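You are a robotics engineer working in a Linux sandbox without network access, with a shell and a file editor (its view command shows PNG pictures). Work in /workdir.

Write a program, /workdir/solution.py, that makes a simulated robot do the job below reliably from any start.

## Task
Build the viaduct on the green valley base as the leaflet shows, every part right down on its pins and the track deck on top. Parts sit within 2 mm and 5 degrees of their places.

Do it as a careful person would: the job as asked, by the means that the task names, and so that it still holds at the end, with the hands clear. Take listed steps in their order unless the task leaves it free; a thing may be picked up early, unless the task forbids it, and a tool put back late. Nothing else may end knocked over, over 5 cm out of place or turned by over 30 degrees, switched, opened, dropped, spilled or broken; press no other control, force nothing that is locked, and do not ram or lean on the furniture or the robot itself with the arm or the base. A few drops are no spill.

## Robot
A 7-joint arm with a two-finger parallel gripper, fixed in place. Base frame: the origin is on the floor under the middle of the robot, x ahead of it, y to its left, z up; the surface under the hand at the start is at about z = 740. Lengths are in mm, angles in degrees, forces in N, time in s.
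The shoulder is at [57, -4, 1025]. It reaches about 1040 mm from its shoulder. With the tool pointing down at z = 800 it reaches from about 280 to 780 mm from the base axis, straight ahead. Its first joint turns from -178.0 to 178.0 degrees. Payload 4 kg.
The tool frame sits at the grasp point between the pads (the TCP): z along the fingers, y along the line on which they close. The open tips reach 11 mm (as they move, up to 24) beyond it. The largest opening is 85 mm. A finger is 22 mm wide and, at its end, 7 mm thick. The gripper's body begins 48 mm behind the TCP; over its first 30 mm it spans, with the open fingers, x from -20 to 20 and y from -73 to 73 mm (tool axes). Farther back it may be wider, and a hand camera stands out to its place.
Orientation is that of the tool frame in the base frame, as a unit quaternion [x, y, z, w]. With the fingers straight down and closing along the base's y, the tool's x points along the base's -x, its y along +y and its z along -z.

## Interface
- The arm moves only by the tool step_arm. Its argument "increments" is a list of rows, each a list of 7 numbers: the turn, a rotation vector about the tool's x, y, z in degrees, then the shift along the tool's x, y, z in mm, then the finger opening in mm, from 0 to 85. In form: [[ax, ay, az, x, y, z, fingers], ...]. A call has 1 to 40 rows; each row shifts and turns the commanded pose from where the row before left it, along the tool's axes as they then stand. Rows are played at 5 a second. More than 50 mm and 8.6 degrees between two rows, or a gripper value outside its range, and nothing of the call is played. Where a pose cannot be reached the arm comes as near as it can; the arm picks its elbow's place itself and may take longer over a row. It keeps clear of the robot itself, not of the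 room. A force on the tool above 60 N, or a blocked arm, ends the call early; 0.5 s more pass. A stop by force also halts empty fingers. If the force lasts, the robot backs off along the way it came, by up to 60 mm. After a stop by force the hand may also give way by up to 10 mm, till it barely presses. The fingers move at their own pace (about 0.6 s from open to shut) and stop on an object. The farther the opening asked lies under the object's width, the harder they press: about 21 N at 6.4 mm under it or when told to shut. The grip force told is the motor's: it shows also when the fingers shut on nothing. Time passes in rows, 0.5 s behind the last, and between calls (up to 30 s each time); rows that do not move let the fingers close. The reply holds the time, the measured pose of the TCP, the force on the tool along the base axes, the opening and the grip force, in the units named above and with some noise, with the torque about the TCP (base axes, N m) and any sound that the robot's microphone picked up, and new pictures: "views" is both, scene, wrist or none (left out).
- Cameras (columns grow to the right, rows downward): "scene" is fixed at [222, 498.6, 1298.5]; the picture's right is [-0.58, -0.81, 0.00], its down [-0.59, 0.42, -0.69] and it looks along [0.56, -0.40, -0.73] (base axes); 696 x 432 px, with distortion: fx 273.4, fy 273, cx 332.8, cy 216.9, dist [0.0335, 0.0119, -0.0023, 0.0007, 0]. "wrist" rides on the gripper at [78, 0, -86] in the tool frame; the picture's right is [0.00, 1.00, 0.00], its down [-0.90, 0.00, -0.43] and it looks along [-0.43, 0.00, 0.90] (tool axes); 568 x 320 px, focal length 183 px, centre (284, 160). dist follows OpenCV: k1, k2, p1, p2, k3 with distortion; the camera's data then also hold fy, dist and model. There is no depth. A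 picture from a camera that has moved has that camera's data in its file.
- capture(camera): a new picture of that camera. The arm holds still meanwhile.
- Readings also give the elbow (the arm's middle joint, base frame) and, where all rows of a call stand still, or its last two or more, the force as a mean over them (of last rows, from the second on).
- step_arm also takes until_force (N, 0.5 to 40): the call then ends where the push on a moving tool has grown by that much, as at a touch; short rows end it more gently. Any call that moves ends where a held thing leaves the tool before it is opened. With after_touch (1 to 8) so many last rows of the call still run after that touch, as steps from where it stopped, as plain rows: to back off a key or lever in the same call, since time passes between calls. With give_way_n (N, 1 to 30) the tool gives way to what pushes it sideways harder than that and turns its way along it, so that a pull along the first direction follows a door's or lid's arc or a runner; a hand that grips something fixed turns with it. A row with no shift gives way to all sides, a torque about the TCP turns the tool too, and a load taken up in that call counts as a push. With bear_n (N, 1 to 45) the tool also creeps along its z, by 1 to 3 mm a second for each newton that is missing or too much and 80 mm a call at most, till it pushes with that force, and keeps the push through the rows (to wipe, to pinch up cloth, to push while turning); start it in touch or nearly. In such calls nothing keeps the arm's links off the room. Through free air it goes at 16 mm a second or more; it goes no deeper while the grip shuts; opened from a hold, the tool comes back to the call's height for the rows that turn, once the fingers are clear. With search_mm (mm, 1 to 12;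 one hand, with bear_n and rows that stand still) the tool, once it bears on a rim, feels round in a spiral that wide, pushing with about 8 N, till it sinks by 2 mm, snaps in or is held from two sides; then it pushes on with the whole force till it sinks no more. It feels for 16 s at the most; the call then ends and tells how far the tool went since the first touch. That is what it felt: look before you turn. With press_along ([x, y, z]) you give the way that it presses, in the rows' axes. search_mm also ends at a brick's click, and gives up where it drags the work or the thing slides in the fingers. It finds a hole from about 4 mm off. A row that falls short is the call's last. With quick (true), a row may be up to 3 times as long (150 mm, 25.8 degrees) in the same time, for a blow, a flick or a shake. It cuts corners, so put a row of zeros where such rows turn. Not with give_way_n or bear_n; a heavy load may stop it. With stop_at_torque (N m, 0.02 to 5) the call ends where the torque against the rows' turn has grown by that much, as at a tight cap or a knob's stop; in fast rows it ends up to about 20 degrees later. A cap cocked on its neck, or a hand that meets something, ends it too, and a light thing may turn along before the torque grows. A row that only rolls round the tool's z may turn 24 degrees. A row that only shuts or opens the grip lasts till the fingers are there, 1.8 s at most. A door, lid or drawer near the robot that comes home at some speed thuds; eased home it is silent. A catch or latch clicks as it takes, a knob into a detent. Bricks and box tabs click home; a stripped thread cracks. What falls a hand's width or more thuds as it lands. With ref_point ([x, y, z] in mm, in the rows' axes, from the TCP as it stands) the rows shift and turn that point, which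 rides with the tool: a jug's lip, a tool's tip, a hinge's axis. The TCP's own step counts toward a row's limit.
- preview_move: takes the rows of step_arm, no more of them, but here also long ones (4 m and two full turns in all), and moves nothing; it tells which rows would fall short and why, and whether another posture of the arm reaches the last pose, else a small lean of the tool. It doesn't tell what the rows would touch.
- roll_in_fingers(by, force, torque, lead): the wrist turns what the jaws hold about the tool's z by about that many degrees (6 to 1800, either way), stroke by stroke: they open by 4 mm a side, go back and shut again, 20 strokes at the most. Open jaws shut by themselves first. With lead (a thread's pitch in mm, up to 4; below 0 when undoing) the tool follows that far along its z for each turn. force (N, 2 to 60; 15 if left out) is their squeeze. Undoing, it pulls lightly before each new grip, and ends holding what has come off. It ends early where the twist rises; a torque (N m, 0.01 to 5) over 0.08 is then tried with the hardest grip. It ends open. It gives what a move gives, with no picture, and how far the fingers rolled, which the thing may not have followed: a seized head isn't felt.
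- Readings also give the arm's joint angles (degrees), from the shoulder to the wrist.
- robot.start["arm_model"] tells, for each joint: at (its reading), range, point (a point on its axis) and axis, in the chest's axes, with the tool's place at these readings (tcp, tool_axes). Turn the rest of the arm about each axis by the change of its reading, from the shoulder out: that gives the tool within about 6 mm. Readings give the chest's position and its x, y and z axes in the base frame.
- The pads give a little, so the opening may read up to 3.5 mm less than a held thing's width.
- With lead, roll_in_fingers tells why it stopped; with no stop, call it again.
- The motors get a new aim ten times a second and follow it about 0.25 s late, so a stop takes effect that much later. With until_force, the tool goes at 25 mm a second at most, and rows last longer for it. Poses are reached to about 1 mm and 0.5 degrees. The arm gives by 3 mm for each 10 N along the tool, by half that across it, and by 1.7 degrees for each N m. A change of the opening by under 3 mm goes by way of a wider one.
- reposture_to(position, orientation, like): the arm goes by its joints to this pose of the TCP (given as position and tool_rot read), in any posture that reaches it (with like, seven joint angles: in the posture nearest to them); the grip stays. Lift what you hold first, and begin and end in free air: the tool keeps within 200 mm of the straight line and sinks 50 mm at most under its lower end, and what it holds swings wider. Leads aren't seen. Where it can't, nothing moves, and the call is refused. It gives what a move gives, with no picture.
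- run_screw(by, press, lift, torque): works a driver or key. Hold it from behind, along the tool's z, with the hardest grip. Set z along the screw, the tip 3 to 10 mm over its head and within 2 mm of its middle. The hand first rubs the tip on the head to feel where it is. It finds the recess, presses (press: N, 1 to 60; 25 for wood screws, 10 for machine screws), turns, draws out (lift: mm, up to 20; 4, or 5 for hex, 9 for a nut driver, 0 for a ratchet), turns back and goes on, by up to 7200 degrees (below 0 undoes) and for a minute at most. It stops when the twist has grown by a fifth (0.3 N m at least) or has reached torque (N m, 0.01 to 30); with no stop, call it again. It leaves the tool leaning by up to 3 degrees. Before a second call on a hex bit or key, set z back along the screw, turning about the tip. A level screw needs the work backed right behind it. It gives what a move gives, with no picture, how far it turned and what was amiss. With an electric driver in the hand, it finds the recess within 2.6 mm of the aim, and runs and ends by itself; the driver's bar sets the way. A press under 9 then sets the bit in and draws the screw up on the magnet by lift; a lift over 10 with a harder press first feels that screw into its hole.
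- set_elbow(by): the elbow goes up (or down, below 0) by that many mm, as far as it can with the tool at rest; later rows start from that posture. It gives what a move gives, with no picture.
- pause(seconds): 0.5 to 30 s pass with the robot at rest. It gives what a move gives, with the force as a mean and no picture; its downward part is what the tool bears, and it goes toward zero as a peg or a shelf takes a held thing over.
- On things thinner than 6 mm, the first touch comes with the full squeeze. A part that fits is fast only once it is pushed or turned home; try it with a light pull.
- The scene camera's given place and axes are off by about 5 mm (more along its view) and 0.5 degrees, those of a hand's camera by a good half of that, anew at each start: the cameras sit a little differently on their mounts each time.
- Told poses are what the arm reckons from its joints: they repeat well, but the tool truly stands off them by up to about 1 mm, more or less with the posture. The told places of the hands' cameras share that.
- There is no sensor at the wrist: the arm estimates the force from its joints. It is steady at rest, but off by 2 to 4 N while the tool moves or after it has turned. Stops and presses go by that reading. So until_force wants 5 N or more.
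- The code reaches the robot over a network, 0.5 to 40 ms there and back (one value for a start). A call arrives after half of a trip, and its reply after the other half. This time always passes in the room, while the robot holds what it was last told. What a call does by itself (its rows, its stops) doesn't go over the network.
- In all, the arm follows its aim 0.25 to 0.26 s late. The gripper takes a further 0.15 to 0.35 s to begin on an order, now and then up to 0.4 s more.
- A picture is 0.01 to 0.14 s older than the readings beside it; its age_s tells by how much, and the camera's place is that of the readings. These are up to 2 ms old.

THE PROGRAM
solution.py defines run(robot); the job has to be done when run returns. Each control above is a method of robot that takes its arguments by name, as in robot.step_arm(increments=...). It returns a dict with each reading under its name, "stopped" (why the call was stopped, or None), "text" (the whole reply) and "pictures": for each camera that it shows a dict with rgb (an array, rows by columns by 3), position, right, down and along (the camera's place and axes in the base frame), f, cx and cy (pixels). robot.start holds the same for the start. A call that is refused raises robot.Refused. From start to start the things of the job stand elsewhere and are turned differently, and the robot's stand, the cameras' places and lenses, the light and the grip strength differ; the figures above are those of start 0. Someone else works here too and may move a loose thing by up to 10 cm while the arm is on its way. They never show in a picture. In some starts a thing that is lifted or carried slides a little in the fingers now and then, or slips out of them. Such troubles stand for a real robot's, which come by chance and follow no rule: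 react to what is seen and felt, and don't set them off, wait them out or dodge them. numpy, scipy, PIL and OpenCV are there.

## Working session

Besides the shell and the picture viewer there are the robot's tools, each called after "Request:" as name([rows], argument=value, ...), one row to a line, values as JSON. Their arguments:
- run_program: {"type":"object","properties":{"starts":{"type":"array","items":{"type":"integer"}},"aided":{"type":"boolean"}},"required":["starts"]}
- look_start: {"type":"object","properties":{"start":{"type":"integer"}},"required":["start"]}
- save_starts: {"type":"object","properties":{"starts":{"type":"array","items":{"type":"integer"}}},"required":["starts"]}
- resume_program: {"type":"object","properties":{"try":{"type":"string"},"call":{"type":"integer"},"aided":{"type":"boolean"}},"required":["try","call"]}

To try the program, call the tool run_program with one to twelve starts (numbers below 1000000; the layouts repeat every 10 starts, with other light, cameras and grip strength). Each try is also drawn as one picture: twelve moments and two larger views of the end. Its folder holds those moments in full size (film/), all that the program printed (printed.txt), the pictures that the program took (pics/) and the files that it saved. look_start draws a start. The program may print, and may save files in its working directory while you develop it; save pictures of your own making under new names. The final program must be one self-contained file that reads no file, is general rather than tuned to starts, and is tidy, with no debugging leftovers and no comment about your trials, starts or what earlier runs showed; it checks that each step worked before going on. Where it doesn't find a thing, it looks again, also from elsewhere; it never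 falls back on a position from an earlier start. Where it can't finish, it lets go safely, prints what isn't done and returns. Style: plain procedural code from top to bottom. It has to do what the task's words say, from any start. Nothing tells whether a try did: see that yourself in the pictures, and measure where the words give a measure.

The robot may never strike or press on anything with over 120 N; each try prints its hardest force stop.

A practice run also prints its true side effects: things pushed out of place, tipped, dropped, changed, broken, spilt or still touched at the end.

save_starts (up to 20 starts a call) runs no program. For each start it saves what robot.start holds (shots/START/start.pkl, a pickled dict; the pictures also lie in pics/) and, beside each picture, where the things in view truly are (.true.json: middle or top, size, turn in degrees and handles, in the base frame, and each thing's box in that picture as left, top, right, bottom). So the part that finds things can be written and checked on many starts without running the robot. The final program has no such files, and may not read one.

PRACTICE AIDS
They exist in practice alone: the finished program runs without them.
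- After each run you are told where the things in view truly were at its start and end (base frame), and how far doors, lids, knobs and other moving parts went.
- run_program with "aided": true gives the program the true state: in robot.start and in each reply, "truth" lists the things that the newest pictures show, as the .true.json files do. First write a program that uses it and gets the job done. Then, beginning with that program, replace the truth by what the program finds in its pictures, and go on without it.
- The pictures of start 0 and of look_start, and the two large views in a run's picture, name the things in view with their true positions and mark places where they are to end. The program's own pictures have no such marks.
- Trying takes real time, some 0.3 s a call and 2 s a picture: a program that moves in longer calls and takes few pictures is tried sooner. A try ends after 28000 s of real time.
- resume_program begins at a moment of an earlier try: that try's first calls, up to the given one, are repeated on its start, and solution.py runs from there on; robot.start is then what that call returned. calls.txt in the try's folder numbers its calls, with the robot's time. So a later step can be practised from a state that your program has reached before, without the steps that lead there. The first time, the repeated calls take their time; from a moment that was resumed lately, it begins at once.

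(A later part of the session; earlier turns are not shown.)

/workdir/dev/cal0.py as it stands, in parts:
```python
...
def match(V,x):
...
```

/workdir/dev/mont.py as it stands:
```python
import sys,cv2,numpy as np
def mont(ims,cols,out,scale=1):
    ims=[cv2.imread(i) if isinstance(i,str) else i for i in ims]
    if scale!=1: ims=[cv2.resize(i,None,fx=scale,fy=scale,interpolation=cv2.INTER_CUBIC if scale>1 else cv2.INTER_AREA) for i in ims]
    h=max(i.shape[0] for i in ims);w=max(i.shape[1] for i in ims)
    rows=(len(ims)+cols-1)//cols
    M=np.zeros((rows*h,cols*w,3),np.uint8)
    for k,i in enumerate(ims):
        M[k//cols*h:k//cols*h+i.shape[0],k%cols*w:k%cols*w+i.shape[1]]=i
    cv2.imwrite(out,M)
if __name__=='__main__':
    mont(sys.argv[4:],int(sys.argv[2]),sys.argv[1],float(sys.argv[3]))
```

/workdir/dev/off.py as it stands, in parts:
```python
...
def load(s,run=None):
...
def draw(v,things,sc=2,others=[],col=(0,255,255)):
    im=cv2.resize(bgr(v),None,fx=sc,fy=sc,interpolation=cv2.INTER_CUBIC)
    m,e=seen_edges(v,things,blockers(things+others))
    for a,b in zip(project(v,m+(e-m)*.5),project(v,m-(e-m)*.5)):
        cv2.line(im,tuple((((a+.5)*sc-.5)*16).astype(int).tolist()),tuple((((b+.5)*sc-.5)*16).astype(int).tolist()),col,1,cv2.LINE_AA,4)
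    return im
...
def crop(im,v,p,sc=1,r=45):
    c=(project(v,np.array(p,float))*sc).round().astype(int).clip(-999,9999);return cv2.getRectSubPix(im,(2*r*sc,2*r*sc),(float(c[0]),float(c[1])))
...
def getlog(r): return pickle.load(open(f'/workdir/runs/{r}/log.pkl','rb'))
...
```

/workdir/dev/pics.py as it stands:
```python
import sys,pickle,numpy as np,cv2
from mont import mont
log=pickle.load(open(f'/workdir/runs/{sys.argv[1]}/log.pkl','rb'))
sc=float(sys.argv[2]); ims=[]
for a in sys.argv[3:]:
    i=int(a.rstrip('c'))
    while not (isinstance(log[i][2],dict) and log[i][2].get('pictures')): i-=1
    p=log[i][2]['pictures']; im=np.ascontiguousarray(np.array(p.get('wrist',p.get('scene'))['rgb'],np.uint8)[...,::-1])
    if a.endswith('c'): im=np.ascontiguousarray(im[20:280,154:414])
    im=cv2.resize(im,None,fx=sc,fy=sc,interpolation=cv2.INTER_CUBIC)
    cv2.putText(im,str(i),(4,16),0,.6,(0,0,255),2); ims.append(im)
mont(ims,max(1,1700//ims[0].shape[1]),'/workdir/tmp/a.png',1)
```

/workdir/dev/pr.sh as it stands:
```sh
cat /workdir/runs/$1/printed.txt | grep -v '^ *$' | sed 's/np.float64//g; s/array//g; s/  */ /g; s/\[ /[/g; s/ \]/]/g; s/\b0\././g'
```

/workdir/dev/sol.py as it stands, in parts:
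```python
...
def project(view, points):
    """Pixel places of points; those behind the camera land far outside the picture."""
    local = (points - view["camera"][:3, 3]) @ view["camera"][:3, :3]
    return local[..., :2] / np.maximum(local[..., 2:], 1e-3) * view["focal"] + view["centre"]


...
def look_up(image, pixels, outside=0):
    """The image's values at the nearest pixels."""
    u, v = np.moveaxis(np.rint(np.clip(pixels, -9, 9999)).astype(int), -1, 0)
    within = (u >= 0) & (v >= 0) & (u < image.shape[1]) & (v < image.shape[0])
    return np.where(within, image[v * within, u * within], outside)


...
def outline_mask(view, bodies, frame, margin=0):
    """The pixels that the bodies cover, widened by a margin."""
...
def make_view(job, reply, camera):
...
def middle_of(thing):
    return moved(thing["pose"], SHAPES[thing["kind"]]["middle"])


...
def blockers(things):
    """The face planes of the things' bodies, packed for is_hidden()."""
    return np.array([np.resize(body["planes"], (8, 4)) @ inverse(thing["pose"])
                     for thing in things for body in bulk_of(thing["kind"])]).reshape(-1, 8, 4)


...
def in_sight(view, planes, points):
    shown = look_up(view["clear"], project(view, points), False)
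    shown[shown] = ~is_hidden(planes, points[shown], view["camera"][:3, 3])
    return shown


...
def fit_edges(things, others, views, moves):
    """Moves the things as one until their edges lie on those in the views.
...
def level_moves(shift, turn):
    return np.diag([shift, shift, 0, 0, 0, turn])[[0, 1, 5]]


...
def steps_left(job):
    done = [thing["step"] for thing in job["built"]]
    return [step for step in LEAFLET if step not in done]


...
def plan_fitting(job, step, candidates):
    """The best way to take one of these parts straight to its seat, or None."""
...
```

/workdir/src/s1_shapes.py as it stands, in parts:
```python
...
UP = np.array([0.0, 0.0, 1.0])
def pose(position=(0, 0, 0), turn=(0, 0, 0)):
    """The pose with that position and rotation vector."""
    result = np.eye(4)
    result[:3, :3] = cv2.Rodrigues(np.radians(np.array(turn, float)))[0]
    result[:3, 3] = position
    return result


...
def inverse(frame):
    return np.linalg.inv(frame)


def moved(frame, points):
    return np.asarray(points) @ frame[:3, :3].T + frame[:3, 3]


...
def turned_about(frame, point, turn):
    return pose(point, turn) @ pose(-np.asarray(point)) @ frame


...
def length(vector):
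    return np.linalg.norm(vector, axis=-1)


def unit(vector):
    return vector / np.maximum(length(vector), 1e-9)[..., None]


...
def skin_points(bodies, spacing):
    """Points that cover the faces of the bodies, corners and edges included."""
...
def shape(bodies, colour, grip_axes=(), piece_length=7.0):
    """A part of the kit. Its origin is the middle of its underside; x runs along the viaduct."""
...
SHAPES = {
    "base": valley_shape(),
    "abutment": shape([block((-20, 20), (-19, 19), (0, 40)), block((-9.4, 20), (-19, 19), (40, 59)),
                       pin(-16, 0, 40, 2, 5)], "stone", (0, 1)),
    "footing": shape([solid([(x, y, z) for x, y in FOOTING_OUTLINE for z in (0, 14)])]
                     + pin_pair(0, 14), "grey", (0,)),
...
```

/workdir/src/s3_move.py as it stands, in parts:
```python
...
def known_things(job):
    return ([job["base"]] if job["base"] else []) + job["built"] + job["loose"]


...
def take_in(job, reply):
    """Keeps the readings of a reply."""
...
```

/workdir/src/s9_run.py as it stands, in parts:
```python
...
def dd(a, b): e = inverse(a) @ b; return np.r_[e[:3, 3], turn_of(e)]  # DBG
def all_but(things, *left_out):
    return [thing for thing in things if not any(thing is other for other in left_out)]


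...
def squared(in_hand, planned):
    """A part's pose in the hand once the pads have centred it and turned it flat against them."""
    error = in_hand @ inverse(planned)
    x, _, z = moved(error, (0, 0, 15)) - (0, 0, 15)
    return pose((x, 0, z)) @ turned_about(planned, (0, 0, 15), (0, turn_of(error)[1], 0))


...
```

```bash
cd /workdir && cat > dev/seg.sh <<'EOF'
bash /workdir/dev/pr.sh $1 | awk -v a=$2 -v b=$3 '{n=$1; if(n=="#") n=$2; gsub(/[\[\]]/,"",n); if (n+0>=a && n+0<=b) print}' | cut -c1-${4:-130}
EOF
bash dev/seg.sh 012_start27 110 127; echo; bash dev/seg.sh 012_start25 130 148; echo;  bash dev/seg.sh 012_start26 53 70; echo; bash dev/seg.sh 012_start23 350 369;echo; bash dev/seg.sh 012_start28 322 342; cd dev; python3 pics.py 012_start27 1.2 114c 118c 122c 232c 95c; cp ../tmp/a.png ../tmp/b1.png;  python3 pics.py 012_start25 1.2 39c 135c 139c 143c 260c; cp ../tmp/a.png ../tmp/b2.png; python3 pics.py 012_start21 1.2 142c 146c 173c 204c; cp ../tmp/a.png ../tmp/b3.png; python3 -c "
import cv2,numpy as np
ims=[cv2.imread(f'../tmp/b{i}.png') for i in (1,2,3)];w=max(i.shape[1] for i in ims)
cv2.imwrite('../tmp/a.png',np.vstack([np.pad(i,((0,0),(0,w-i.shape[1]),(0,0))) for i in ims]))"
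```

```text
[112] look [-.05 -1.09 -.53] .82
[116] grip 26.1 26.0 [.81 -.23 -1.13]
[116] hand [.33 .2 -.44] .75 [.6 .15 -1.] .72
[122] hand [.08 .08 -.01] .7 [.61 -1.3 .68] .73
[122] work [-.16 -.61 1.33 .08] .62 346.83
[123] lowered (0, 0) 5.08 [.25 -.8 6.41 -.22 -. -.08] [-.4, .4, 2.0]
[126] hand [-. -.06 -.13] .7 [.4 -1.05 .49] .72
[126] work [.06 -.22 1.24 .17] .62 345.44
[127] lowered (1.1, 0) 5.07 [.97 -.9 6.31 .24 -.23 .25] [-2.6, 1.2, 1.4]

[130] work [.6 -.51 1.5 -.06] .81 220.57
[130] seated? [.48 .15 . . . .23] .0 .83
[130] STEP ('footing', -90) True ('footing', ([650., 75.]), (2.6))
[133] look [.31 -.56 -.05] .84
[137] grip 25.9 26.0 [.37 -.06 -.08]
[137] hand [.34 -.03 -.23] .84 [.37 -.11 -.99] .78
[143] hand [-.01 .01 .1] .84 [.43 -.74 .05] .86
[143] work [.28 -.47 1.19 .05] .78 364.54
[144] lowered (0, 0) 4.31 [.63 -.79 5.49 -.18 -.14 .14] [-.1, -1.6, -.7]
[147] hand [.04 -.04 .07] .83 [.42 -.75 -.01] .86
[147] work [.06 -.51 1.35 .06] .77 358.23
[148] lowered (1.1, 0) 6.65 [1.44 .86 8.01 .16 -.25 .08] [1.7, -.4, 2.7]

[55] look [.05 .07 .02] .85
[59] grip 38.0 38.0 [-.5 .61 -.14]
[59] hand [-.43 -.48 .25] .76 [-3. 1.87 1.07] .73
[65] SLID [.12 .12 -.89] .72 [-2.05 1.24 1.54] .87
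[65] work [-.73 -.03 -5.6 .02] .71 59.81
[66] lowered (0, 0) 4.18 [-.29 -.13 -1.43 -. -.06 .23] [-.5, 1.2, -1.6]
[69] hand [-.03 .3 -.28] .87 [.08 -.1 -.03] .87
[69] work [-.8 .06 -4.79 .1] .77 61.19
[70] lowered (1.1, 0) 8.36 [-.22 .37 3.57 -. -.06 -.05] [-.2, .8, -.1]

[350] work [-.43 -.18 -.19 .03] .68 261.91
[350] seated? [-.16 .07 . . . -.03] .0 .75
[350] STEP ('girder', 135) True ('girder', ([288., -294.]), (2.6))
[354] look [-.1 .24 -.2] .6
[358] grip 22.8 23.2 [-.11 .13 -.55]
[358] hand [.29 -.21 -.01] .68 [-.17 .13 .72] .66
[364] hand [-.14 .02 .12] .59 [-.74 2.2 .] .63
[364] work [-.22 -.11 -.72 .03] .77 105.44
[365] lowered (0, 0) 3.97 [.02 .08 3.25 2.44 -.21 .91] [1.8, -.6, 3.5]
[368] hand [-.12 -.01 .01] .61 [-.87 2.22 .43] .65
[368] work [.38 -.43 -.51 .06] .74 111.61
[369] lowered (1.1, 0) 3.56 [.22 .08 3.08 2.62 -.41 .85] [.5, 2.7, .4]

[323] work [-.08 .05 .06 .05] .83 316.49
[323] seated? [-.11 -.24 . . . .28] .0 .82
[323] STEP ('girder', 45) True ('girder', ([438., -170.]), (.5))
[326] look [-.05 .04 -.02] .85
[330] grip 23.2 23.2 [-.03 . .19]
[330] hand [-.83 -.2 .19] .73 [-.99 .45 .05] .72
[334] hand [.35 -.11 -.06] .65 [-.35 3.18 -.5] .74
[334] work [-.27 -.12 .14 -.05] .74 182.4
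[337] lowered (0, 0) 1.56 [-.07 .56 1.7 .08 .05 .11] [-1.0, -1.0, 6.9]
[339] hand [.04 -.16 -.13] .66 [-.66 3.23 -.48] .74
[339] work [-.45 -.04 .08 -.07] .76 178.92
[342] lowered (1.1, 0) 1.52 [.42 -.09 1.6 .32 -.04 .39] [-1.2, -.5, 7.3]
```

View /workdir/tmp/a.png

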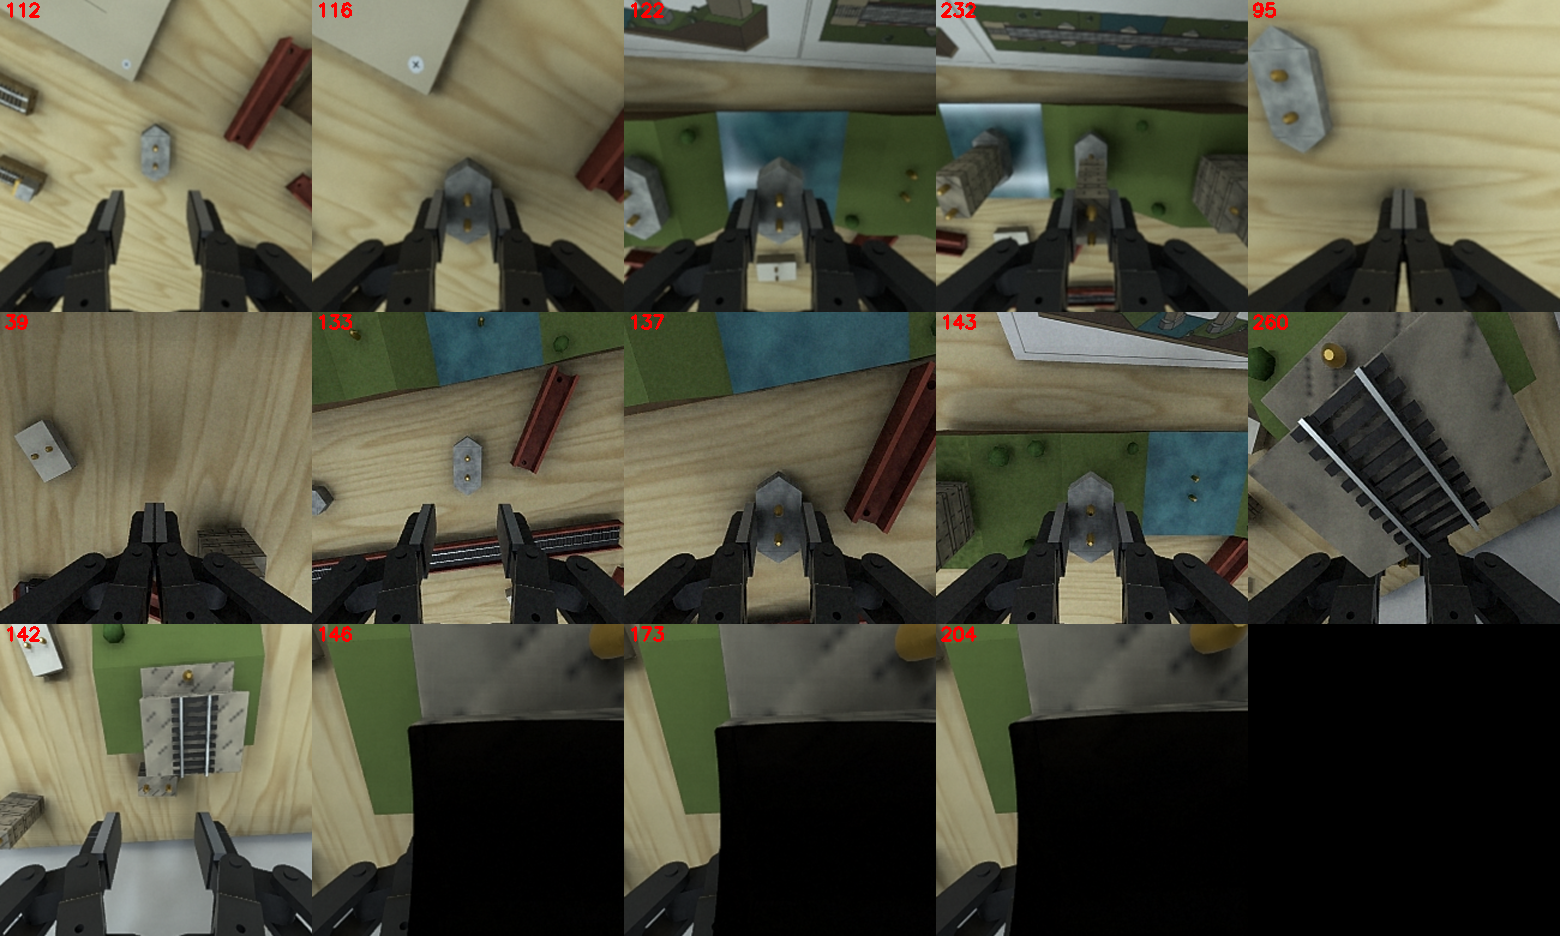

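```bash
cd /workdir/dev && cat > ds.py <<'EOF'
# dataset of direct picks: job, plan, indices
from off import *
import re
def episodes(run):
    f=f'../tmp/ep_{run}.pkl'
    if os.path.exists(f): return pickle.load(open(f,'rb'))
    log=getlog(run); jobs=pickle.load(open(f'../runs/{run}/jobs.pkl','rb')); out=[]; e=None
    for l in open(f'../runs/{run}/printed.txt'):
        m=re.match(r'\[(\d+)\] +(\S+) (.*)',l)
        if not m: continue
        i,w,rest=int(m[1]),m[2],m[3]
        if w=='STEP':
            e=None
            if ' True ' in rest:
                job=pickle.loads(jobs[i]); job['hand points']={}; step=steps_left(job)[0]
                plan=plan_fitting(job,step,[t for t in job['loose'] if t['kind']==step[0]]); job['hand points']={}
                e=dict(run=run,i=i,job=job,plan=plan,step=step,hand=[],low=[]); out.append(e)
        elif e is None: continue
        elif w=='look': e['look']=i
        elif w=='grip': e['grip']=i
        elif w in('hand','SLID') and i!=e.get('grip'): e['hand'].append(i)
        elif w=='lowered': e['low'].append(i)
        elif w=='seated?' and 'after' not in e: e['after']=i; e['trust']=float(rest.split()[-1])
    out=[e for e in out if e['hand']]
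    for e in out: e['rep']={i:log[i][2] for i in [e['look'],e['grip'],e['hand'][0],e['hand'][-1],*e['low']]+([e['after']] if 'after' in e else [])}
    pickle.dump(out,open(f,'wb')); return out
def V(e,i): return make_view(e['job'],take_in(e['job'],e['rep'][i]),'wrist')
def TL(e,i): take_in(e['job'],e['rep'][i]); return e['job']['tool']
if __name__=='__main__':
    for r in sys.argv[1:]: print(r,len(episodes(r)))
EOF
export OMP_NUM_THREADS=1; (python3 ds.py 012_start2{0,1,2,3,4} &  python3 ds.py 012_start2{5,6,7,8,9}; wait)
cat > t15.py <<'EOF'
from ds import *
def zfit(part,v,others=[]):
    c,s,a=fit_edges([part],others,[v],[[0,0,10,0,0,0]]); return c[2,3],s,a
for s in range(20,30):
  for e in episodes(f'012_start{s}'):
    job,plan=e['job'],e['plan']; t=plan['thing']; oth=all_but(known_things(job),t)
    c,sh,_=fit_edges([t],oth,[V(e,e['look'])],level_moves(4,np.degrees(5/SHAPES[t['kind']]['size'].max())))
    g=V(e,e['grip']); ih=squared(inverse(g['tool'])@c@t['pose'],plan['in hand']); h=V(e,e['hand'][0])
    a=zfit(dict(t,pose=g['tool']@ih),g,oth); b=zfit(dict(t,pose=h['tool']@ih),h)
    z=dd(plan['goal'],TL(e,e['low'][-1])@ih)[2] if e['low'] else 99
    if abs(a[0]-b[0])>0.45 or min(a[1],b[1])<.55 or abs(z)>1: print(s,e['grip'],t['kind'],np.array([*a,*b]),round(b[0]-a[0],2),'seat z',round(z,1))
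EOF
python3 t15.py
```

```text
012_start20 12
012_start21 5
012_start22 11
012_start23 17
012_start24 16
012_start25 16
012_start26 17
012_start27 16
012_start28 16
012_start29 16
20 60 abutment [ 0.8   0.6  31.73  0.22  0.73 31.67] -0.58 seat z 0.1
20 273 cap [ 0.29  0.8  35.42 -3.48  0.72 35.39] -3.77 seat z -10.4
20 354 cap [ 1.19  0.72 36.19  0.13  0.67 36.42] -1.06 seat z -5.4
22 39 abutment [ 0.54  0.49 33.83  2.17  0.64 34.14] 1.63 seat z 0.1
22 88 abutment [ 0.79  0.64 33.81  1.66  0.56 33.96] 0.87 seat z -0.1
22 108 footing [ 0.81  0.55 38.71  0.68  0.54 38.66] -0.14 seat z 0.3
22 126 footing [ 0.83  0.51 38.63  1.22  0.54 38.75] 0.39 seat z -0.2
22 157 footing [ 1.55  0.41 46.82  1.7   0.45 46.87] 0.14 seat z 0.1
22 219 medium pier [ 1.03  0.51 31.35  1.33  0.57 31.44] 0.29 seat z 0.1
22 256 cap [ 1.99  0.6  35.15  2.11  0.66 35.19] 0.12 seat z -12.1
22 313 cap [ 1.03  0.56 30.02  1.78  0.64 28.15] 0.75 seat z -4.4
23 58 abutment [ 0.31  0.5  34.48 -5.2   0.6  37.31] -5.51 seat z 5.5
23 296 girder [ -0.48   0.69 109.62   3.33   0.61 105.08] 3.81 seat z 0.4
23 358 girder [ -0.75   0.66 109.14  -2.63   0.61 106.49] -1.88 seat z 3.0
23 424 girder [ -0.93   0.64 109.6   -0.37   0.58 109.77] 0.56 seat z 0.3
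23 463 deck [ -0.68   0.58 125.45   0.82   0.63 122.15] 1.5 seat z 0.7
25 61 abutment [-0.71  0.51 33.18 -0.49  0.52 33.26] 0.22 seat z -0.2
25 414 girder [  0.79   0.71  99.71  -2.34   0.57 103.32] -3.13 seat z -0.8
26 345 girder [  0.65   0.65 101.67  -2.8    0.61 106.44] -3.45 seat z -0.1
27 39 abutment [ 0.47  0.56 39.93  0.42  0.53 39.93] -0.06 seat z 0.5
27 57 abutment [-0.71  0.51 33.22 -0.79  0.59 33.21] -0.09 seat z 0.8
27 76 footing [ 0.29  0.69 36.5   1.13  0.64 36.75] 0.84 seat z 0.6
27 226 medium pier [ 0.09  0.64 28.17 -3.48  0.61 30.45] -3.57 seat z 4.7
27 261 cap [ 0.4   0.55 31.32 -2.1   0.64 32.3 ] -2.49 seat z 2.8
27 347 girder [  0.32   0.59 102.46   0.29   0.53 102.45] -0.03 seat z -0.3
27 366 girder [ 0.7   0.48 97.13  1.2   0.55 97.32] 0.5 seat z -0.4
27 387 girder [  0.64   0.64 117.99  -2.82   0.65 116.17] -3.45 seat z 2.6
28 250 cap [ 0.2   0.85 16.55  0.22  0.77 25.7 ] 0.02 seat z -2.9
28 269 cap [ 2.01  0.75 33.8   2.12  0.73 33.83] 0.12 seat z -1.4
28 330 girder [  0.44   0.61  98.16  -4.73   0.67 101.89] -5.17 seat z 1.7
28 383 deck [ -1.28   0.68 120.    -0.59   0.72 113.33] 0.69 seat z 0.1
29 58 abutment [ 4.08  0.52 32.38  1.    0.64 33.34] -3.08 seat z -0.2
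29 164 short pier [-1.83  0.71 30.69 -0.48  0.77 29.05] 1.34 seat z -0.1
29 277 cap [-1.    0.89 24.9  -0.24  0.86 25.05] 0.76 seat z -0.2
29 296 girder [ -0.04   0.59 100.39   0.19   0.53  98.81] 0.23 seat z -0.3
29 316 girder [  0.17   0.56 106.43   0.37   0.51  99.86] 0.2 seat z -0.2
29 335 girder [  0.45   0.61 109.33   0.54   0.53 109.26] 0.1 seat z -0.7
29 354 girder [ -0.78   0.59 108.91  -0.64   0.53 108.99] 0.14 seat z -0.2
```

```bash
cd /workdir/dev && cat > t16.py <<'EOF'
from ds import *
from scipy.optimize import minimize
def grain(view):
    light=np.log(view['rgb'].mean(-1)+6)
    return np.tanh((cv2.GaussianBlur(light,(0,0),.8)-cv2.GaussianBlur(light,(0,0),1.6))*25)
def samp(im,px): return ndimage.map_coordinates(im,px.T[::-1],order=1)
SK={k:skin_points(SHAPES[k]['bodies'],1.2) for k in SHAPES if k!='base'}
def test(kind,ih,g,h):
    part=dict(kind=kind,pose=g['tool']@ih); P=moved(part['pose'],SK[kind])
    ins=cv2.erode(np.uint8(outline_mask(g,SHAPES[kind]['bodies'],part['pose'])&g['clear']),np.ones((5,5)))
    ok=in_sight(g,blockers([part]),P)&(look_up(ins,project(g,P))>0)&(length(P-g['camera'][:3,3])<200)
    L=moved(ih,SK[kind][ok]); a=samp(grain(g),project(g,P[ok])); a=unit(a-a.mean()); H=grain(h); c=L.mean(0)
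    def ncc(m):
        T=pose((m[0],0,m[1]))@turned_about(np.eye(4),(0,0,15),(0,m[2],0))
        b=samp(H,project(h,moved(h['tool']@T,L))); return a@unit(b-b.mean())
    down=-h['tool'][2,[0,2]]
    zs=np.arange(-3,10,.25); sc=[ncc([*(z*down),0]) for z in zs]; z=zs[np.argmax(sc)]
    r=minimize(lambda m:-ncc(m),[*(z*down),0],method='Nelder-Mead',options=dict(initial_simplex=np.r_[[[0,0,0]],np.eye(3)*.7]+[*(z*down),0],xatol=.03,fatol=1e-4))
    return ok.sum(),ncc([0,0,0]),z,max(sc),r.x,-r.fun
if __name__=='__main__':
 R=[]
 for s in range(20,30):
  for e in episodes(f'012_start{s}'):
    job,plan=e['job'],e['plan']; t=plan['thing']; oth=all_but(known_things(job),t)
    c,sh,_=fit_edges([t],oth,[V(e,e['look'])],level_moves(4,np.degrees(5/SHAPES[t['kind']]['size'].max())))
    g=V(e,e['grip']); ih=squared(inverse(g['tool'])@c@t['pose'],plan['in hand']); h=V(e,e['hand'][0])
    n,n0,z,nz,m,nm=test(t['kind'],ih,g,h); R.append((n0,z,nm-n0))
    zz=dd(plan['goal'],TL(e,e['low'][-1])@ih)[2] if e['low'] else 99
    if abs(z)>.3 or n0<.65 or nm-n0>.04: print(s,e['grip'],t['kind'],n,'n0 %.2f z %.2f %.2f'%(n0,z,nz),m,'%.2f'%nm,'down',-h['tool'][2,[0,2]],'seat z %.1f'%zz)
 print(len(R),np.percentile(np.array(R)[:,0],[10,25,50,75]))
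EOF
export OMP_NUM_THREADS=1; python3 t16.py
```

```text
20 126 footing 1813 n0 0.57 z 0.00 0.57 [-1.55  2.1  -1.89] 0.60 down [0. 1.] seat z -0.3
20 162 footing 1640 n0 0.53 z 0.00 0.53 [ 0.22 -0.32  1.06] 0.54 down [-0.18  0.98] seat z 0.3
20 221 medium pier 1286 n0 0.64 z 0.25 0.64 [ 0.23 -0.22 -0.47] 0.65 down [-0.18  0.98] seat z 0.2
20 239 cap 1269 n0 0.62 z 0.50 0.65 [-0.48  1.24  1.24] 0.66 down [-0.  1.] seat z -0.1
20 255 cap 1101 n0 0.13 z -1.25 0.22 [-0.04 -0.51  7.01] 0.31 down [-0.02  1.  ] seat z -0.5
20 273 cap 1278 n0 0.12 z 3.50 0.53 [-2.52  6.41  1.77] 0.55 down [-0.18  0.98] seat z -10.4
20 354 cap 1261 n0 0.55 z 0.75 0.58 [0.48 0.11 7.48] 0.63 down [-0.17  0.98] seat z -5.4
21 126 footing 1791 n0 0.60 z 0.00 0.60 [-0.97  1.36 -1.73] 0.61 down [-0.  1.] seat z 0.1
22 108 footing 1793 n0 0.71 z -0.25 0.72 [-2.17  2.97 -3.06] 0.76 down [-0.  1.] seat z 0.3
22 238 cap 1254 n0 0.47 z 0.50 0.50 [-4.52  6.09 -9.35] 0.54 down [-0.  1.] seat z -0.3
22 256 cap 1103 n0 0.10 z 9.75 0.46 [0.18 4.01 3.09] 0.64 down [-0.34  0.94] seat z -12.1
22 313 cap 1116 n0 0.58 z 0.25 0.58 [ 0.23 -0.08 -3.26] 0.62 down [0.18 0.98] seat z -4.4
23 58 abutment 3423 n0 -0.24 z 5.00 0.64 [-1.43  5.89 -0.11] 0.66 down [-0.17  0.98] seat z 5.5
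23 76 footing 1646 n0 0.58 z 0.50 0.59 [-0.44  1.17 -2.94] 0.61 down [-0.17  0.99] seat z 0.1
23 240 cap 1143 n0 0.50 z -0.50 0.53 [-1.24  1.59 -3.72] 0.61 down [-0.17  0.99] seat z 0.0
23 258 cap 1153 n0 0.33 z -1.50 0.37 [ 0.54 -1.56 -8.16] 0.54 down [-0.17  0.99] seat z 0.0
23 277 cap 1238 n0 0.61 z 0.00 0.61 [-3.57  4.93 -3.47] 0.63 down [0.17 0.98] seat z 0.1
23 296 girder 2671 n0 0.56 z -1.25 0.57 [ 0.32 -0.98 -0.32] 0.57 down [-0.35  0.94] seat z 0.4
23 317 girder 2692 n0 0.80 z -0.75 0.81 [-1.96 -0.29  2.31] 0.83 down [-0.18  0.98] seat z -0.1
23 358 girder 2725 n0 0.53 z 9.50 0.68 [-3.01  8.16  1.27] 0.69 down [-0.35  0.94] seat z 3.0
24 166 medium pier 1384 n0 0.56 z 0.00 0.56 [ 0.41 -0.71 -0.17] 0.57 down [-0.  1.] seat z 0.0
24 204 cap 1129 n0 0.18 z 9.75 0.30 [-4.17 15.56 -9.23] 0.53 down [-0.18  0.98] seat z -0.7
24 263 girder 2708 n0 0.66 z -0.50 0.67 [ 0.07 -2.94 -6.59] 0.74 down [0. 1.] seat z -0.5
24 284 girder 2671 n0 0.65 z -1.00 0.67 [-2.76  0.19  3.92] 0.72 down [-0.18  0.98] seat z -0.4
24 333 girder 2658 n0 0.66 z -0.75 0.68 [-0.36 -0.53  0.08] 0.69 down [-0.  1.] seat z -0.5
25 137 footing 1719 n0 0.63 z 0.00 0.63 [-0.91  1.37 -1.52] 0.66 down [-0.17  0.99] seat z 0.2
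25 173 footing 1804 n0 0.55 z -0.25 0.56 [ 0.14 -0.39  0.13] 0.56 down [-0.  1.] seat z -0.1
25 239 short pier 718 n0 0.55 z -1.75 0.59 [ 1.41 -1.89  0.79] 0.59 down [-0.5   0.87] seat z 0.2
25 287 tall pier 1499 n0 0.09 z 1.75 0.12 [-0.54  1.19 -5.46] 0.20 down [0. 1.] seat z -0.1
25 340 cap 1248 n0 0.44 z -0.25 0.44 [-6.73  8.17 -9.41] 0.55 down [-0.  1.] seat z -0.3
25 357 cap 1259 n0 0.53 z 0.50 0.55 [ 0.48 -0.42 -2.03] 0.56 down [0.01 1.  ] seat z -0.5
25 376 girder 2658 n0 0.67 z -1.00 0.68 [ 0.29 -0.96  0.94] 0.68 down [-0.34  0.94] seat z -0.2
25 414 girder 2670 n0 0.59 z -0.75 0.60 [ 0.39 -1.44  0.14] 0.61 down [0. 1.] seat z -0.8
25 434 girder 2635 n0 0.48 z 6.00 0.56 [-1.29  4.28 -8.12] 0.66 down [-0.18  0.98] seat z 0.0
26 180 footing 1815 n0 0.63 z 0.00 0.63 [-1.18  1.77 -1.82] 0.64 down [-0.  1.] seat z 0.3
26 259 cap 1245 n0 0.38 z 0.50 0.40 [ 1.1  -0.62 -6.6 ] 0.49 down [0. 1.] seat z -0.3
26 366 girder 2739 n0 0.43 z -1.00 0.44 [-0.02 -3.85 -6.47] 0.58 down [-0.  1.] seat z -0.9
26 385 girder 2718 n0 0.55 z -0.50 0.56 [-0.3  -0.19 -0.08] 0.56 down [-0.01  1.  ] seat z -0.9
26 406 girder 2769 n0 0.71 z 0.50 0.71 [-0.34  1.3  -3.28] 0.75 down [-0.18  0.98] seat z -0.1
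27 39 abutment 2958 n0 0.79 z -0.50 0.80 [-0.32 -0.06 -1.31] 0.86 down [-0.35  0.94] seat z 0.5
27 76 footing 1808 n0 0.63 z -0.25 0.63 [-3.4   4.6  -3.13] 0.68 down [-0.  1.] seat z 0.6
27 226 medium pier 1303 n0 0.02 z 3.75 0.66 [-0.47  4.43 -1.27] 0.69 down [-0.02  1.  ] seat z 4.7
27 244 cap 1252 n0 0.13 z 9.75 0.26 [-14.49  33.96 -24.52] 0.61 down [-0.  1.] seat z 0.8
27 261 cap 1268 n0 0.14 z 3.00 0.35 [-12.81  20.01  -0.3 ] 0.58 down [0. 1.] seat z 2.8
27 310 cap 1251 n0 0.72 z -0.50 0.74 [-1.94  2.2  -4.08] 0.77 down [-0.17  0.98] seat z 0.0
27 328 girder 2652 n0 0.57 z -1.25 0.58 [ 0.04 -2.18  3.06] 0.63 down [-0.18  0.98] seat z 0.0
27 347 girder 2672 n0 0.52 z -0.50 0.53 [ 0.67 -1.82  1.38] 0.54 down [-0.  1.] seat z -0.3
27 387 girder 2804 n0 0.58 z 5.25 0.69 [ 0.79  4.29 -1.43] 0.70 down [-0.18  0.98] seat z 2.6
28 39 abutment 2845 n0 0.68 z -0.50 0.69 [ 0.08 -0.34 -0.3 ] 0.70 down [-0.35  0.94] seat z 0.4
28 95 footing 1782 n0 0.57 z -0.25 0.57 [-2.18  3.39 -3.09] 0.61 down [-0.01  1.  ] seat z -0.0
28 136 footing 1483 n0 0.83 z -0.50 0.83 [ 0.42 -0.88  0.36] 0.84 down [-0.34  0.94] seat z -0.2
28 156 footing 1536 n0 0.64 z 0.00 0.64 [ 1.26 -1.68  1.48] 0.65 down [-0.34  0.94] seat z 0.1
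28 233 cap 1280 n0 0.57 z -0.50 0.59 [ -3.09   4.26 -10.98] 0.83 down [-0.18  0.98] seat z -0.2
28 250 cap 1077 n0 0.52 z -0.25 0.52 [-3.77  4.97  5.14] 0.71 down [-0.01  1.  ] seat z -2.9
28 269 cap 1218 n0 -0.04 z 9.75 0.22 [-1.06 10.09 -0.62] 0.49 down [-0.17  0.98] seat z -1.4
28 310 girder 2688 n0 0.70 z 0.00 0.70 [-4.05  0.98  4.56] 0.77 down [-0.17  0.98] seat z -0.4
28 330 girder 2693 n0 0.54 z 2.00 0.63 [-0.62  3.11 -0.67] 0.63 down [-0.  1.] seat z 1.7
28 365 girder 2701 n0 0.62 z 0.25 0.62 [-0.08  1.98 -4.65] 0.68 down [-0.18  0.98] seat z 0.0
29 77 footing 1807 n0 0.58 z 0.00 0.58 [-1.59  2.2  -2.55] 0.61 down [-0.01  1.  ] seat z 0.1
29 98 footing 1684 n0 0.58 z -0.25 0.59 [ 0.03 -0.3   0.93] 0.60 down [-0.17  0.98] seat z 0.4
29 164 short pier 689 n0 0.49 z -1.00 0.49 [ 1.33 -1.5   1.  ] 0.51 down [-0.64  0.77] seat z -0.1
29 223 cap 1294 n0 0.51 z -0.50 0.52 [-0.3   0.27 -8.27] 0.56 down [-0.17  0.99] seat z 0.0
29 261 cap 1301 n0 0.49 z -0.25 0.50 [-5.4   6.76 -1.85] 0.57 down [0. 1.] seat z -0.2
29 277 cap 1005 n0 0.41 z 0.50 0.41 [-0.24  0.45  0.64] 0.41 down [-0.5   0.87] seat z -0.2
29 316 girder 2691 n0 0.60 z -1.00 0.62 [ 0.27 -1.32  0.69] 0.62 down [0. 1.] seat z -0.2
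29 335 girder 2690 n0 0.60 z -0.50 0.60 [ 0.24 -0.95  0.57] 0.61 down [-0.  1.] seat z -0.7
29 354 girder 2650 n0 0.63 z 0.00 0.63 [-1.61  3.01 -3.36] 0.67 down [-0.17  0.99] seat z -0.2
142 [0.45 0.57 0.68 0.8 ]
```

```bash
cd /workdir/dev && cat >> ds.py <<'EOF'
def prep(e):
    job,plan=e['job'],e['plan']; t=plan['thing']; oth=all_but(known_things(job),t)
    c,sh,_=fit_edges([t],oth,[V(e,e['look'])],level_moves(4,np.degrees(5/SHAPES[t['kind']]['size'].max())))
    g=V(e,e['grip']); return t,squared(inverse(g['tool'])@c@t['pose'],plan['in hand']),g,V(e,e['hand'][0])
EOF
cat > t17.py <<'EOF'
from ds import *
ims=[[],[],[]]
for s,i in [(22,256),(27,244),(27,261),(28,250),(28,269),(24,204)]:
    e=[e for e in episodes(f'012_start{s}') if e['grip']==i][0]; t,ih,g,h=prep(e)
    for k,v in enumerate((g,h,h)):
        p=dict(t,pose=v['tool']@ih); im=draw(v,[p],4) if k==2 else cv2.resize(bgr(v),None,fx=4,fy=4,interpolation=cv2.INTER_CUBIC)
        ims[k].append(crop(im,v,middle_of(p),4,34))
mont(sum(ims,[]),6,'../tmp/a.png',1)
EOF
export OMP_NUM_THREADS=1; python3 t17.py; bash seg.sh 012_start28 243 276;  bash seg.sh 012_start22 247 263; bash pr.sh 012_start22 | head -1
```

```text
[246] look [-.06 -.1 -.08] .82
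[250] grip 24.0 24.0 [.88 -1.04 .25]
[250] hand [.16 -.17 -.74] .63 [-.64 .94 -.62] .61
[255] hand [.11 .03 .94] .8 [.06 -.08 -.05] .78
[255] work [.47 -.07 .18 -.04] .76 637.63
[256] lowered (0, 0) -3.08 [.52 .33 -2.9 .02 .12 .07] [-.4, .2, 2.3]
[260] work [.22 -.25 .11 -.01] .77 585.71
[260] seated? [-.02 .47 . . . -.52] .0 .88
[260] STEP ('cap', 90) True ('cap', ([724., -208.]), (3.2))
[265] look [-.14 .05 -.12] .85
[269] grip 38.0 38.0 [.51 -.06 -1.05]
[269] hand [-.91 -.39 .05] .82 [-.86 -.37 .34] .8
[276] hand [-.06 .09 .13] .77 [.23 -.8 .65] .78
[276] work [-.14 .16 -.18 -.13] .76 239.89
[247] work [-.02 .34 -.56 -.09] .76 287.72
[247] seated? [-.16 -.67 . . . -.] .0 .89
[247] STEP ('cap', 0) True ('cap', ([792., 285.]), (1.1))
[252] look [-.63 -.03 .15] .92
[256] grip 38.0 38.0 [.12 -.79 -.02]
[256] SLID [-.6 -.5 -.11] .71 [.26 2.86 -9.02] .85
[262] hand [-.21 -.57 -.02] .69 [4.8 -12.54 13.37] .55
[262] work [-1.14 -.42 .27 -.15] .68 237.17
[263] lowered (0, 0) 3.73 [-1.01 .19 3.85 .18 .94 -.12] [.9, 1.5, .8]
[32] stock ['abutment', 'girder'] 740.2 [71.66 1.93 -84.98] [720.23 -6.87 740.2 . . -89.94] .62
```

View /workdir/tmp/a.png

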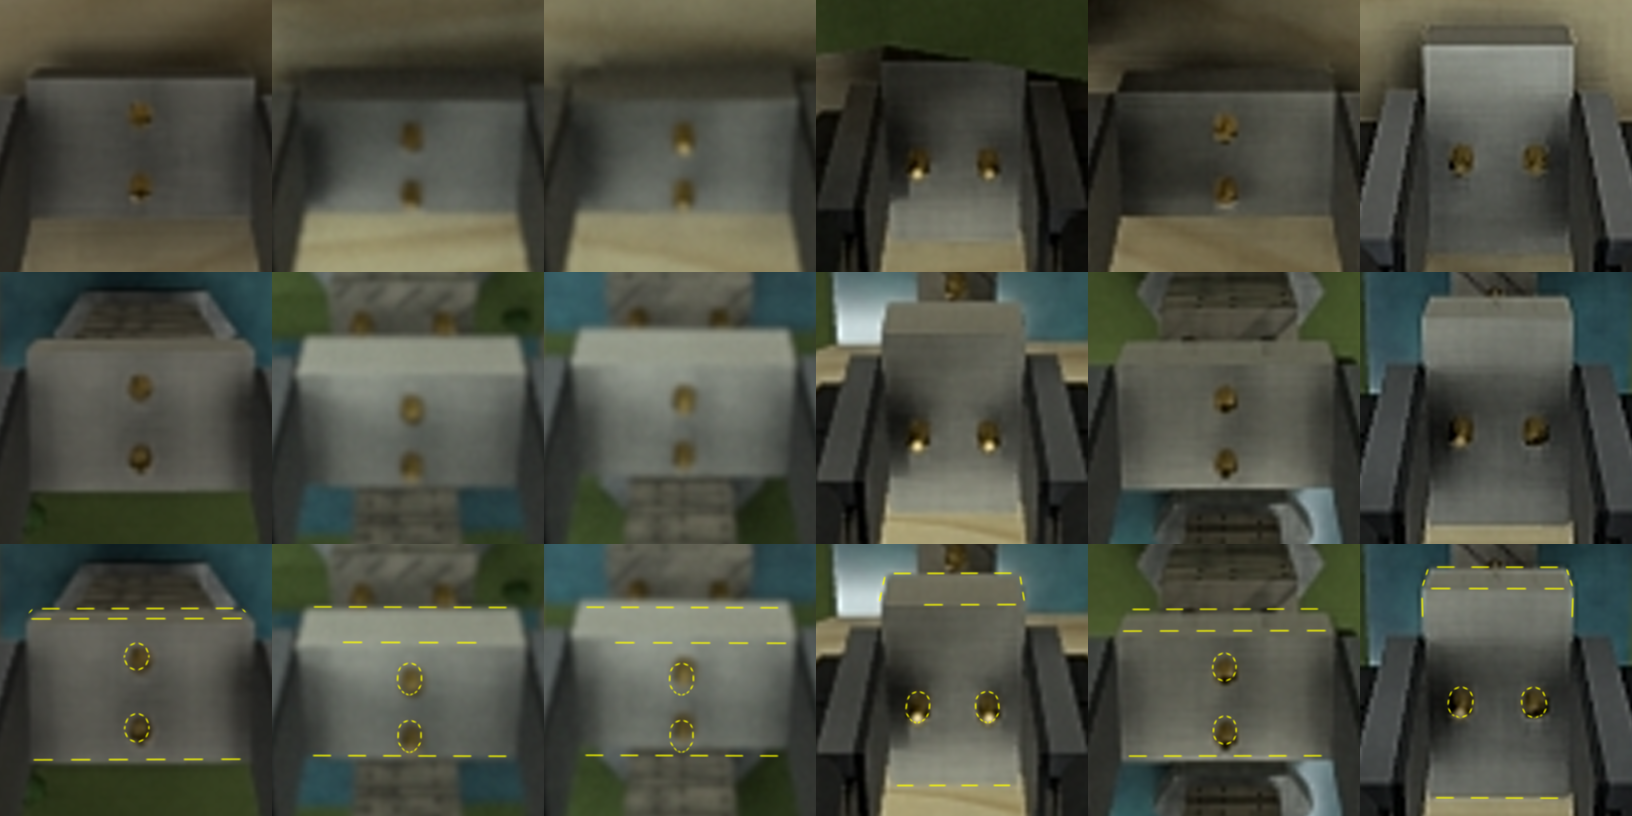

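```bash
cd /workdir/dev && cat > t18.py <<'EOF'
from ds import *
D=[]
for s in range(20,30):
  for e in episodes(f'012_start{s}'):
    t,ih,g,h=prep(e); zz=dd(e['plan']['goal'],TL(e,e['low'][-1])@ih)[2] if e['low'] else 99
    for v in (g,h): v.pop('colours')
    D.append((s,e['grip'],t['kind'],ih,g,h,zz))
pickle.dump(D,open('../tmp/D.pkl','wb'))
EOF
cat > t19.py <<'EOF'
from off import *
D=pickle.load(open('../tmp/D.pkl','rb'))
REAL={(20,273),(23,58),(23,358),(27,226),(27,261),(27,387),(28,330)}
def edge_map(view,sig,sat,cw):
    level=np.log(cv2.GaussianBlur(view['rgb'],(0,0),sig)+6)
    level=level+cw*(level-level.mean(-1,keepdims=True))
    dv,du=np.gradient(level,axis=(0,1))
    t=((du+1j*dv)**2).sum(-1)
    t=t/(np.abs(t)+sat**2+ndimage.gaussian_filter(np.abs(t),1.5))
    return t
SK={k:skin_points(SHAPES[k]['bodies'],1.2) for k in SHAPES if k!='base'}
def samp(im,px): return ndimage.map_coordinates(im,px.T[::-1],order=1)
def test(kind,ih,g,h,*par):
    part=dict(kind=kind,pose=g['tool']@ih); P=moved(part['pose'],SK[kind])
    ok=in_sight(g,blockers([part]),P)&(length(P-g['camera'][:3,3])<200)
    a=samp(edge_map(g,*par),project(g,P[ok])); a-=a.mean(); a/=np.linalg.norm(a); H=edge_map(h,*par); Q=moved(h['tool']@ih,SK[kind][ok])
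    zs=np.arange(-3,10,.25); sc=[]
    for z in zs:
        b=samp(H,project(h,Q-z*UP)); b-=b.mean(); sc.append((a.conj()@b).real/np.linalg.norm(b))
    return sc[12],zs[np.argmax(sc)],max(sc)
for par in [(.8,.04,2),(.8,.08,2),(1.1,.04,2),(.8,.04,0)]:
    R=np.array([test(*d[2:6],*par) for d in D]); real=np.array([d[:2] in REAL for d in D])
    print(par,'n0',np.percentile(R[~real,0],[0,5,50]),'z sd',R[~real,1].std().round(2),'worst',[(D[i][0],D[i][1],D[i][2],R[i].round(2).tolist()) for i in np.argsort(-np.abs(R[:,1])*~real)[:4]])
    print('   ',[(D[i][2],R[i].round(2).tolist(),round(float(D[i][6]),1)) for i in np.flatnonzero(real)])
EOF
export OMP_NUM_THREADS=1; python3 t18.py; python3 t19.py
```

```text
(0.8, 0.04, 2) n0 [0.09 0.57 0.77] z sd 0.24 worst [(25, 239, 'short pier', [0.64, -1.5, 0.65]), (29, 164, 'short pier', [0.68, 1.0, 0.69]), (22, 256, 'cap', [0.77, -0.75, 0.77]), (20, 354, 'cap', [0.67, 0.75, 0.68])]
    [('cap', [0.15, 4.25, 0.71], -10.4), ('abutment', [0.35, 5.0, 0.63], 5.5), ('girder', [0.54, 2.0, 0.56], 3.0), ('medium pier', [0.27, 4.0, 0.81], 4.7), ('cap', [0.35, 2.25, 0.59], 2.8), ('girder', [0.54, 1.0, 0.55], 2.6), ('girder', [0.63, 1.75, 0.67], 1.7)]
(0.8, 0.08, 2) n0 [0.09 0.62 0.79] z sd 0.25 worst [(25, 239, 'short pier', [0.64, -1.25, 0.66]), (29, 164, 'short pier', [0.67, 1.25, 0.68]), (20, 354, 'cap', [0.71, 0.75, 0.72]), (22, 256, 'cap', [0.79, -0.5, 0.79])]
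    [('cap', [0.13, 4.25, 0.77], -10.4), ('abutment', [0.36, 5.0, 0.64], 5.5), ('girder', [0.59, 2.0, 0.61], 3.0), ('medium pier', [0.28, 4.0, 0.82], 4.7), ('cap', [0.36, 2.5, 0.68], 2.8), ('girder', [0.58, 1.25, 0.59], 2.6), ('girder', [0.66, 1.75, 0.7], 1.7)]
(1.1, 0.04, 2) n0 [0.08 0.57 0.77] z sd 0.3 worst [(29, 164, 'short pier', [0.69, 1.75, 0.7]), (25, 239, 'short pier', [0.69, -1.5, 0.7]), (26, 366, 'girder', [0.58, -0.75, 0.59]), (20, 354, 'cap', [0.71, 0.75, 0.73])]
    [('cap', [0.25, 4.25, 0.76], -10.4), ('abutment', [0.39, 4.75, 0.61], 5.5), ('girder', [0.55, 2.0, 0.56], 3.0), ('medium pier', [0.29, 4.0, 0.82], 4.7), ('cap', [0.38, 2.25, 0.59], 2.8), ('girder', [0.57, 0.75, 0.58], 2.6), ('girder', [0.65, 1.5, 0.68], 1.7)]
(0.8, 0.04, 0) n0 [0.06 0.46 0.7 ] z sd 0.35 worst [(29, 164, 'short pier', [0.35, 2.25, 0.36]), (25, 239, 'short pier', [0.25, -1.75, 0.28]), (20, 354, 'cap', [0.59, 1.25, 0.61]), (25, 287, 'tall pier', [0.06, -0.75, 0.08])]
    [('cap', [0.11, 4.25, 0.62], -10.4), ('abutment', [0.26, 5.0, 0.56], 5.5), ('girder', [0.47, 2.0, 0.49], 3.0), ('medium pier', [0.24, 4.0, 0.75], 4.7), ('cap', [0.3, 2.25, 0.46], 2.8), ('girder', [0.5, 2.75, 0.52], 2.6), ('girder', [0.62, 1.5, 0.66], 1.7)]
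```

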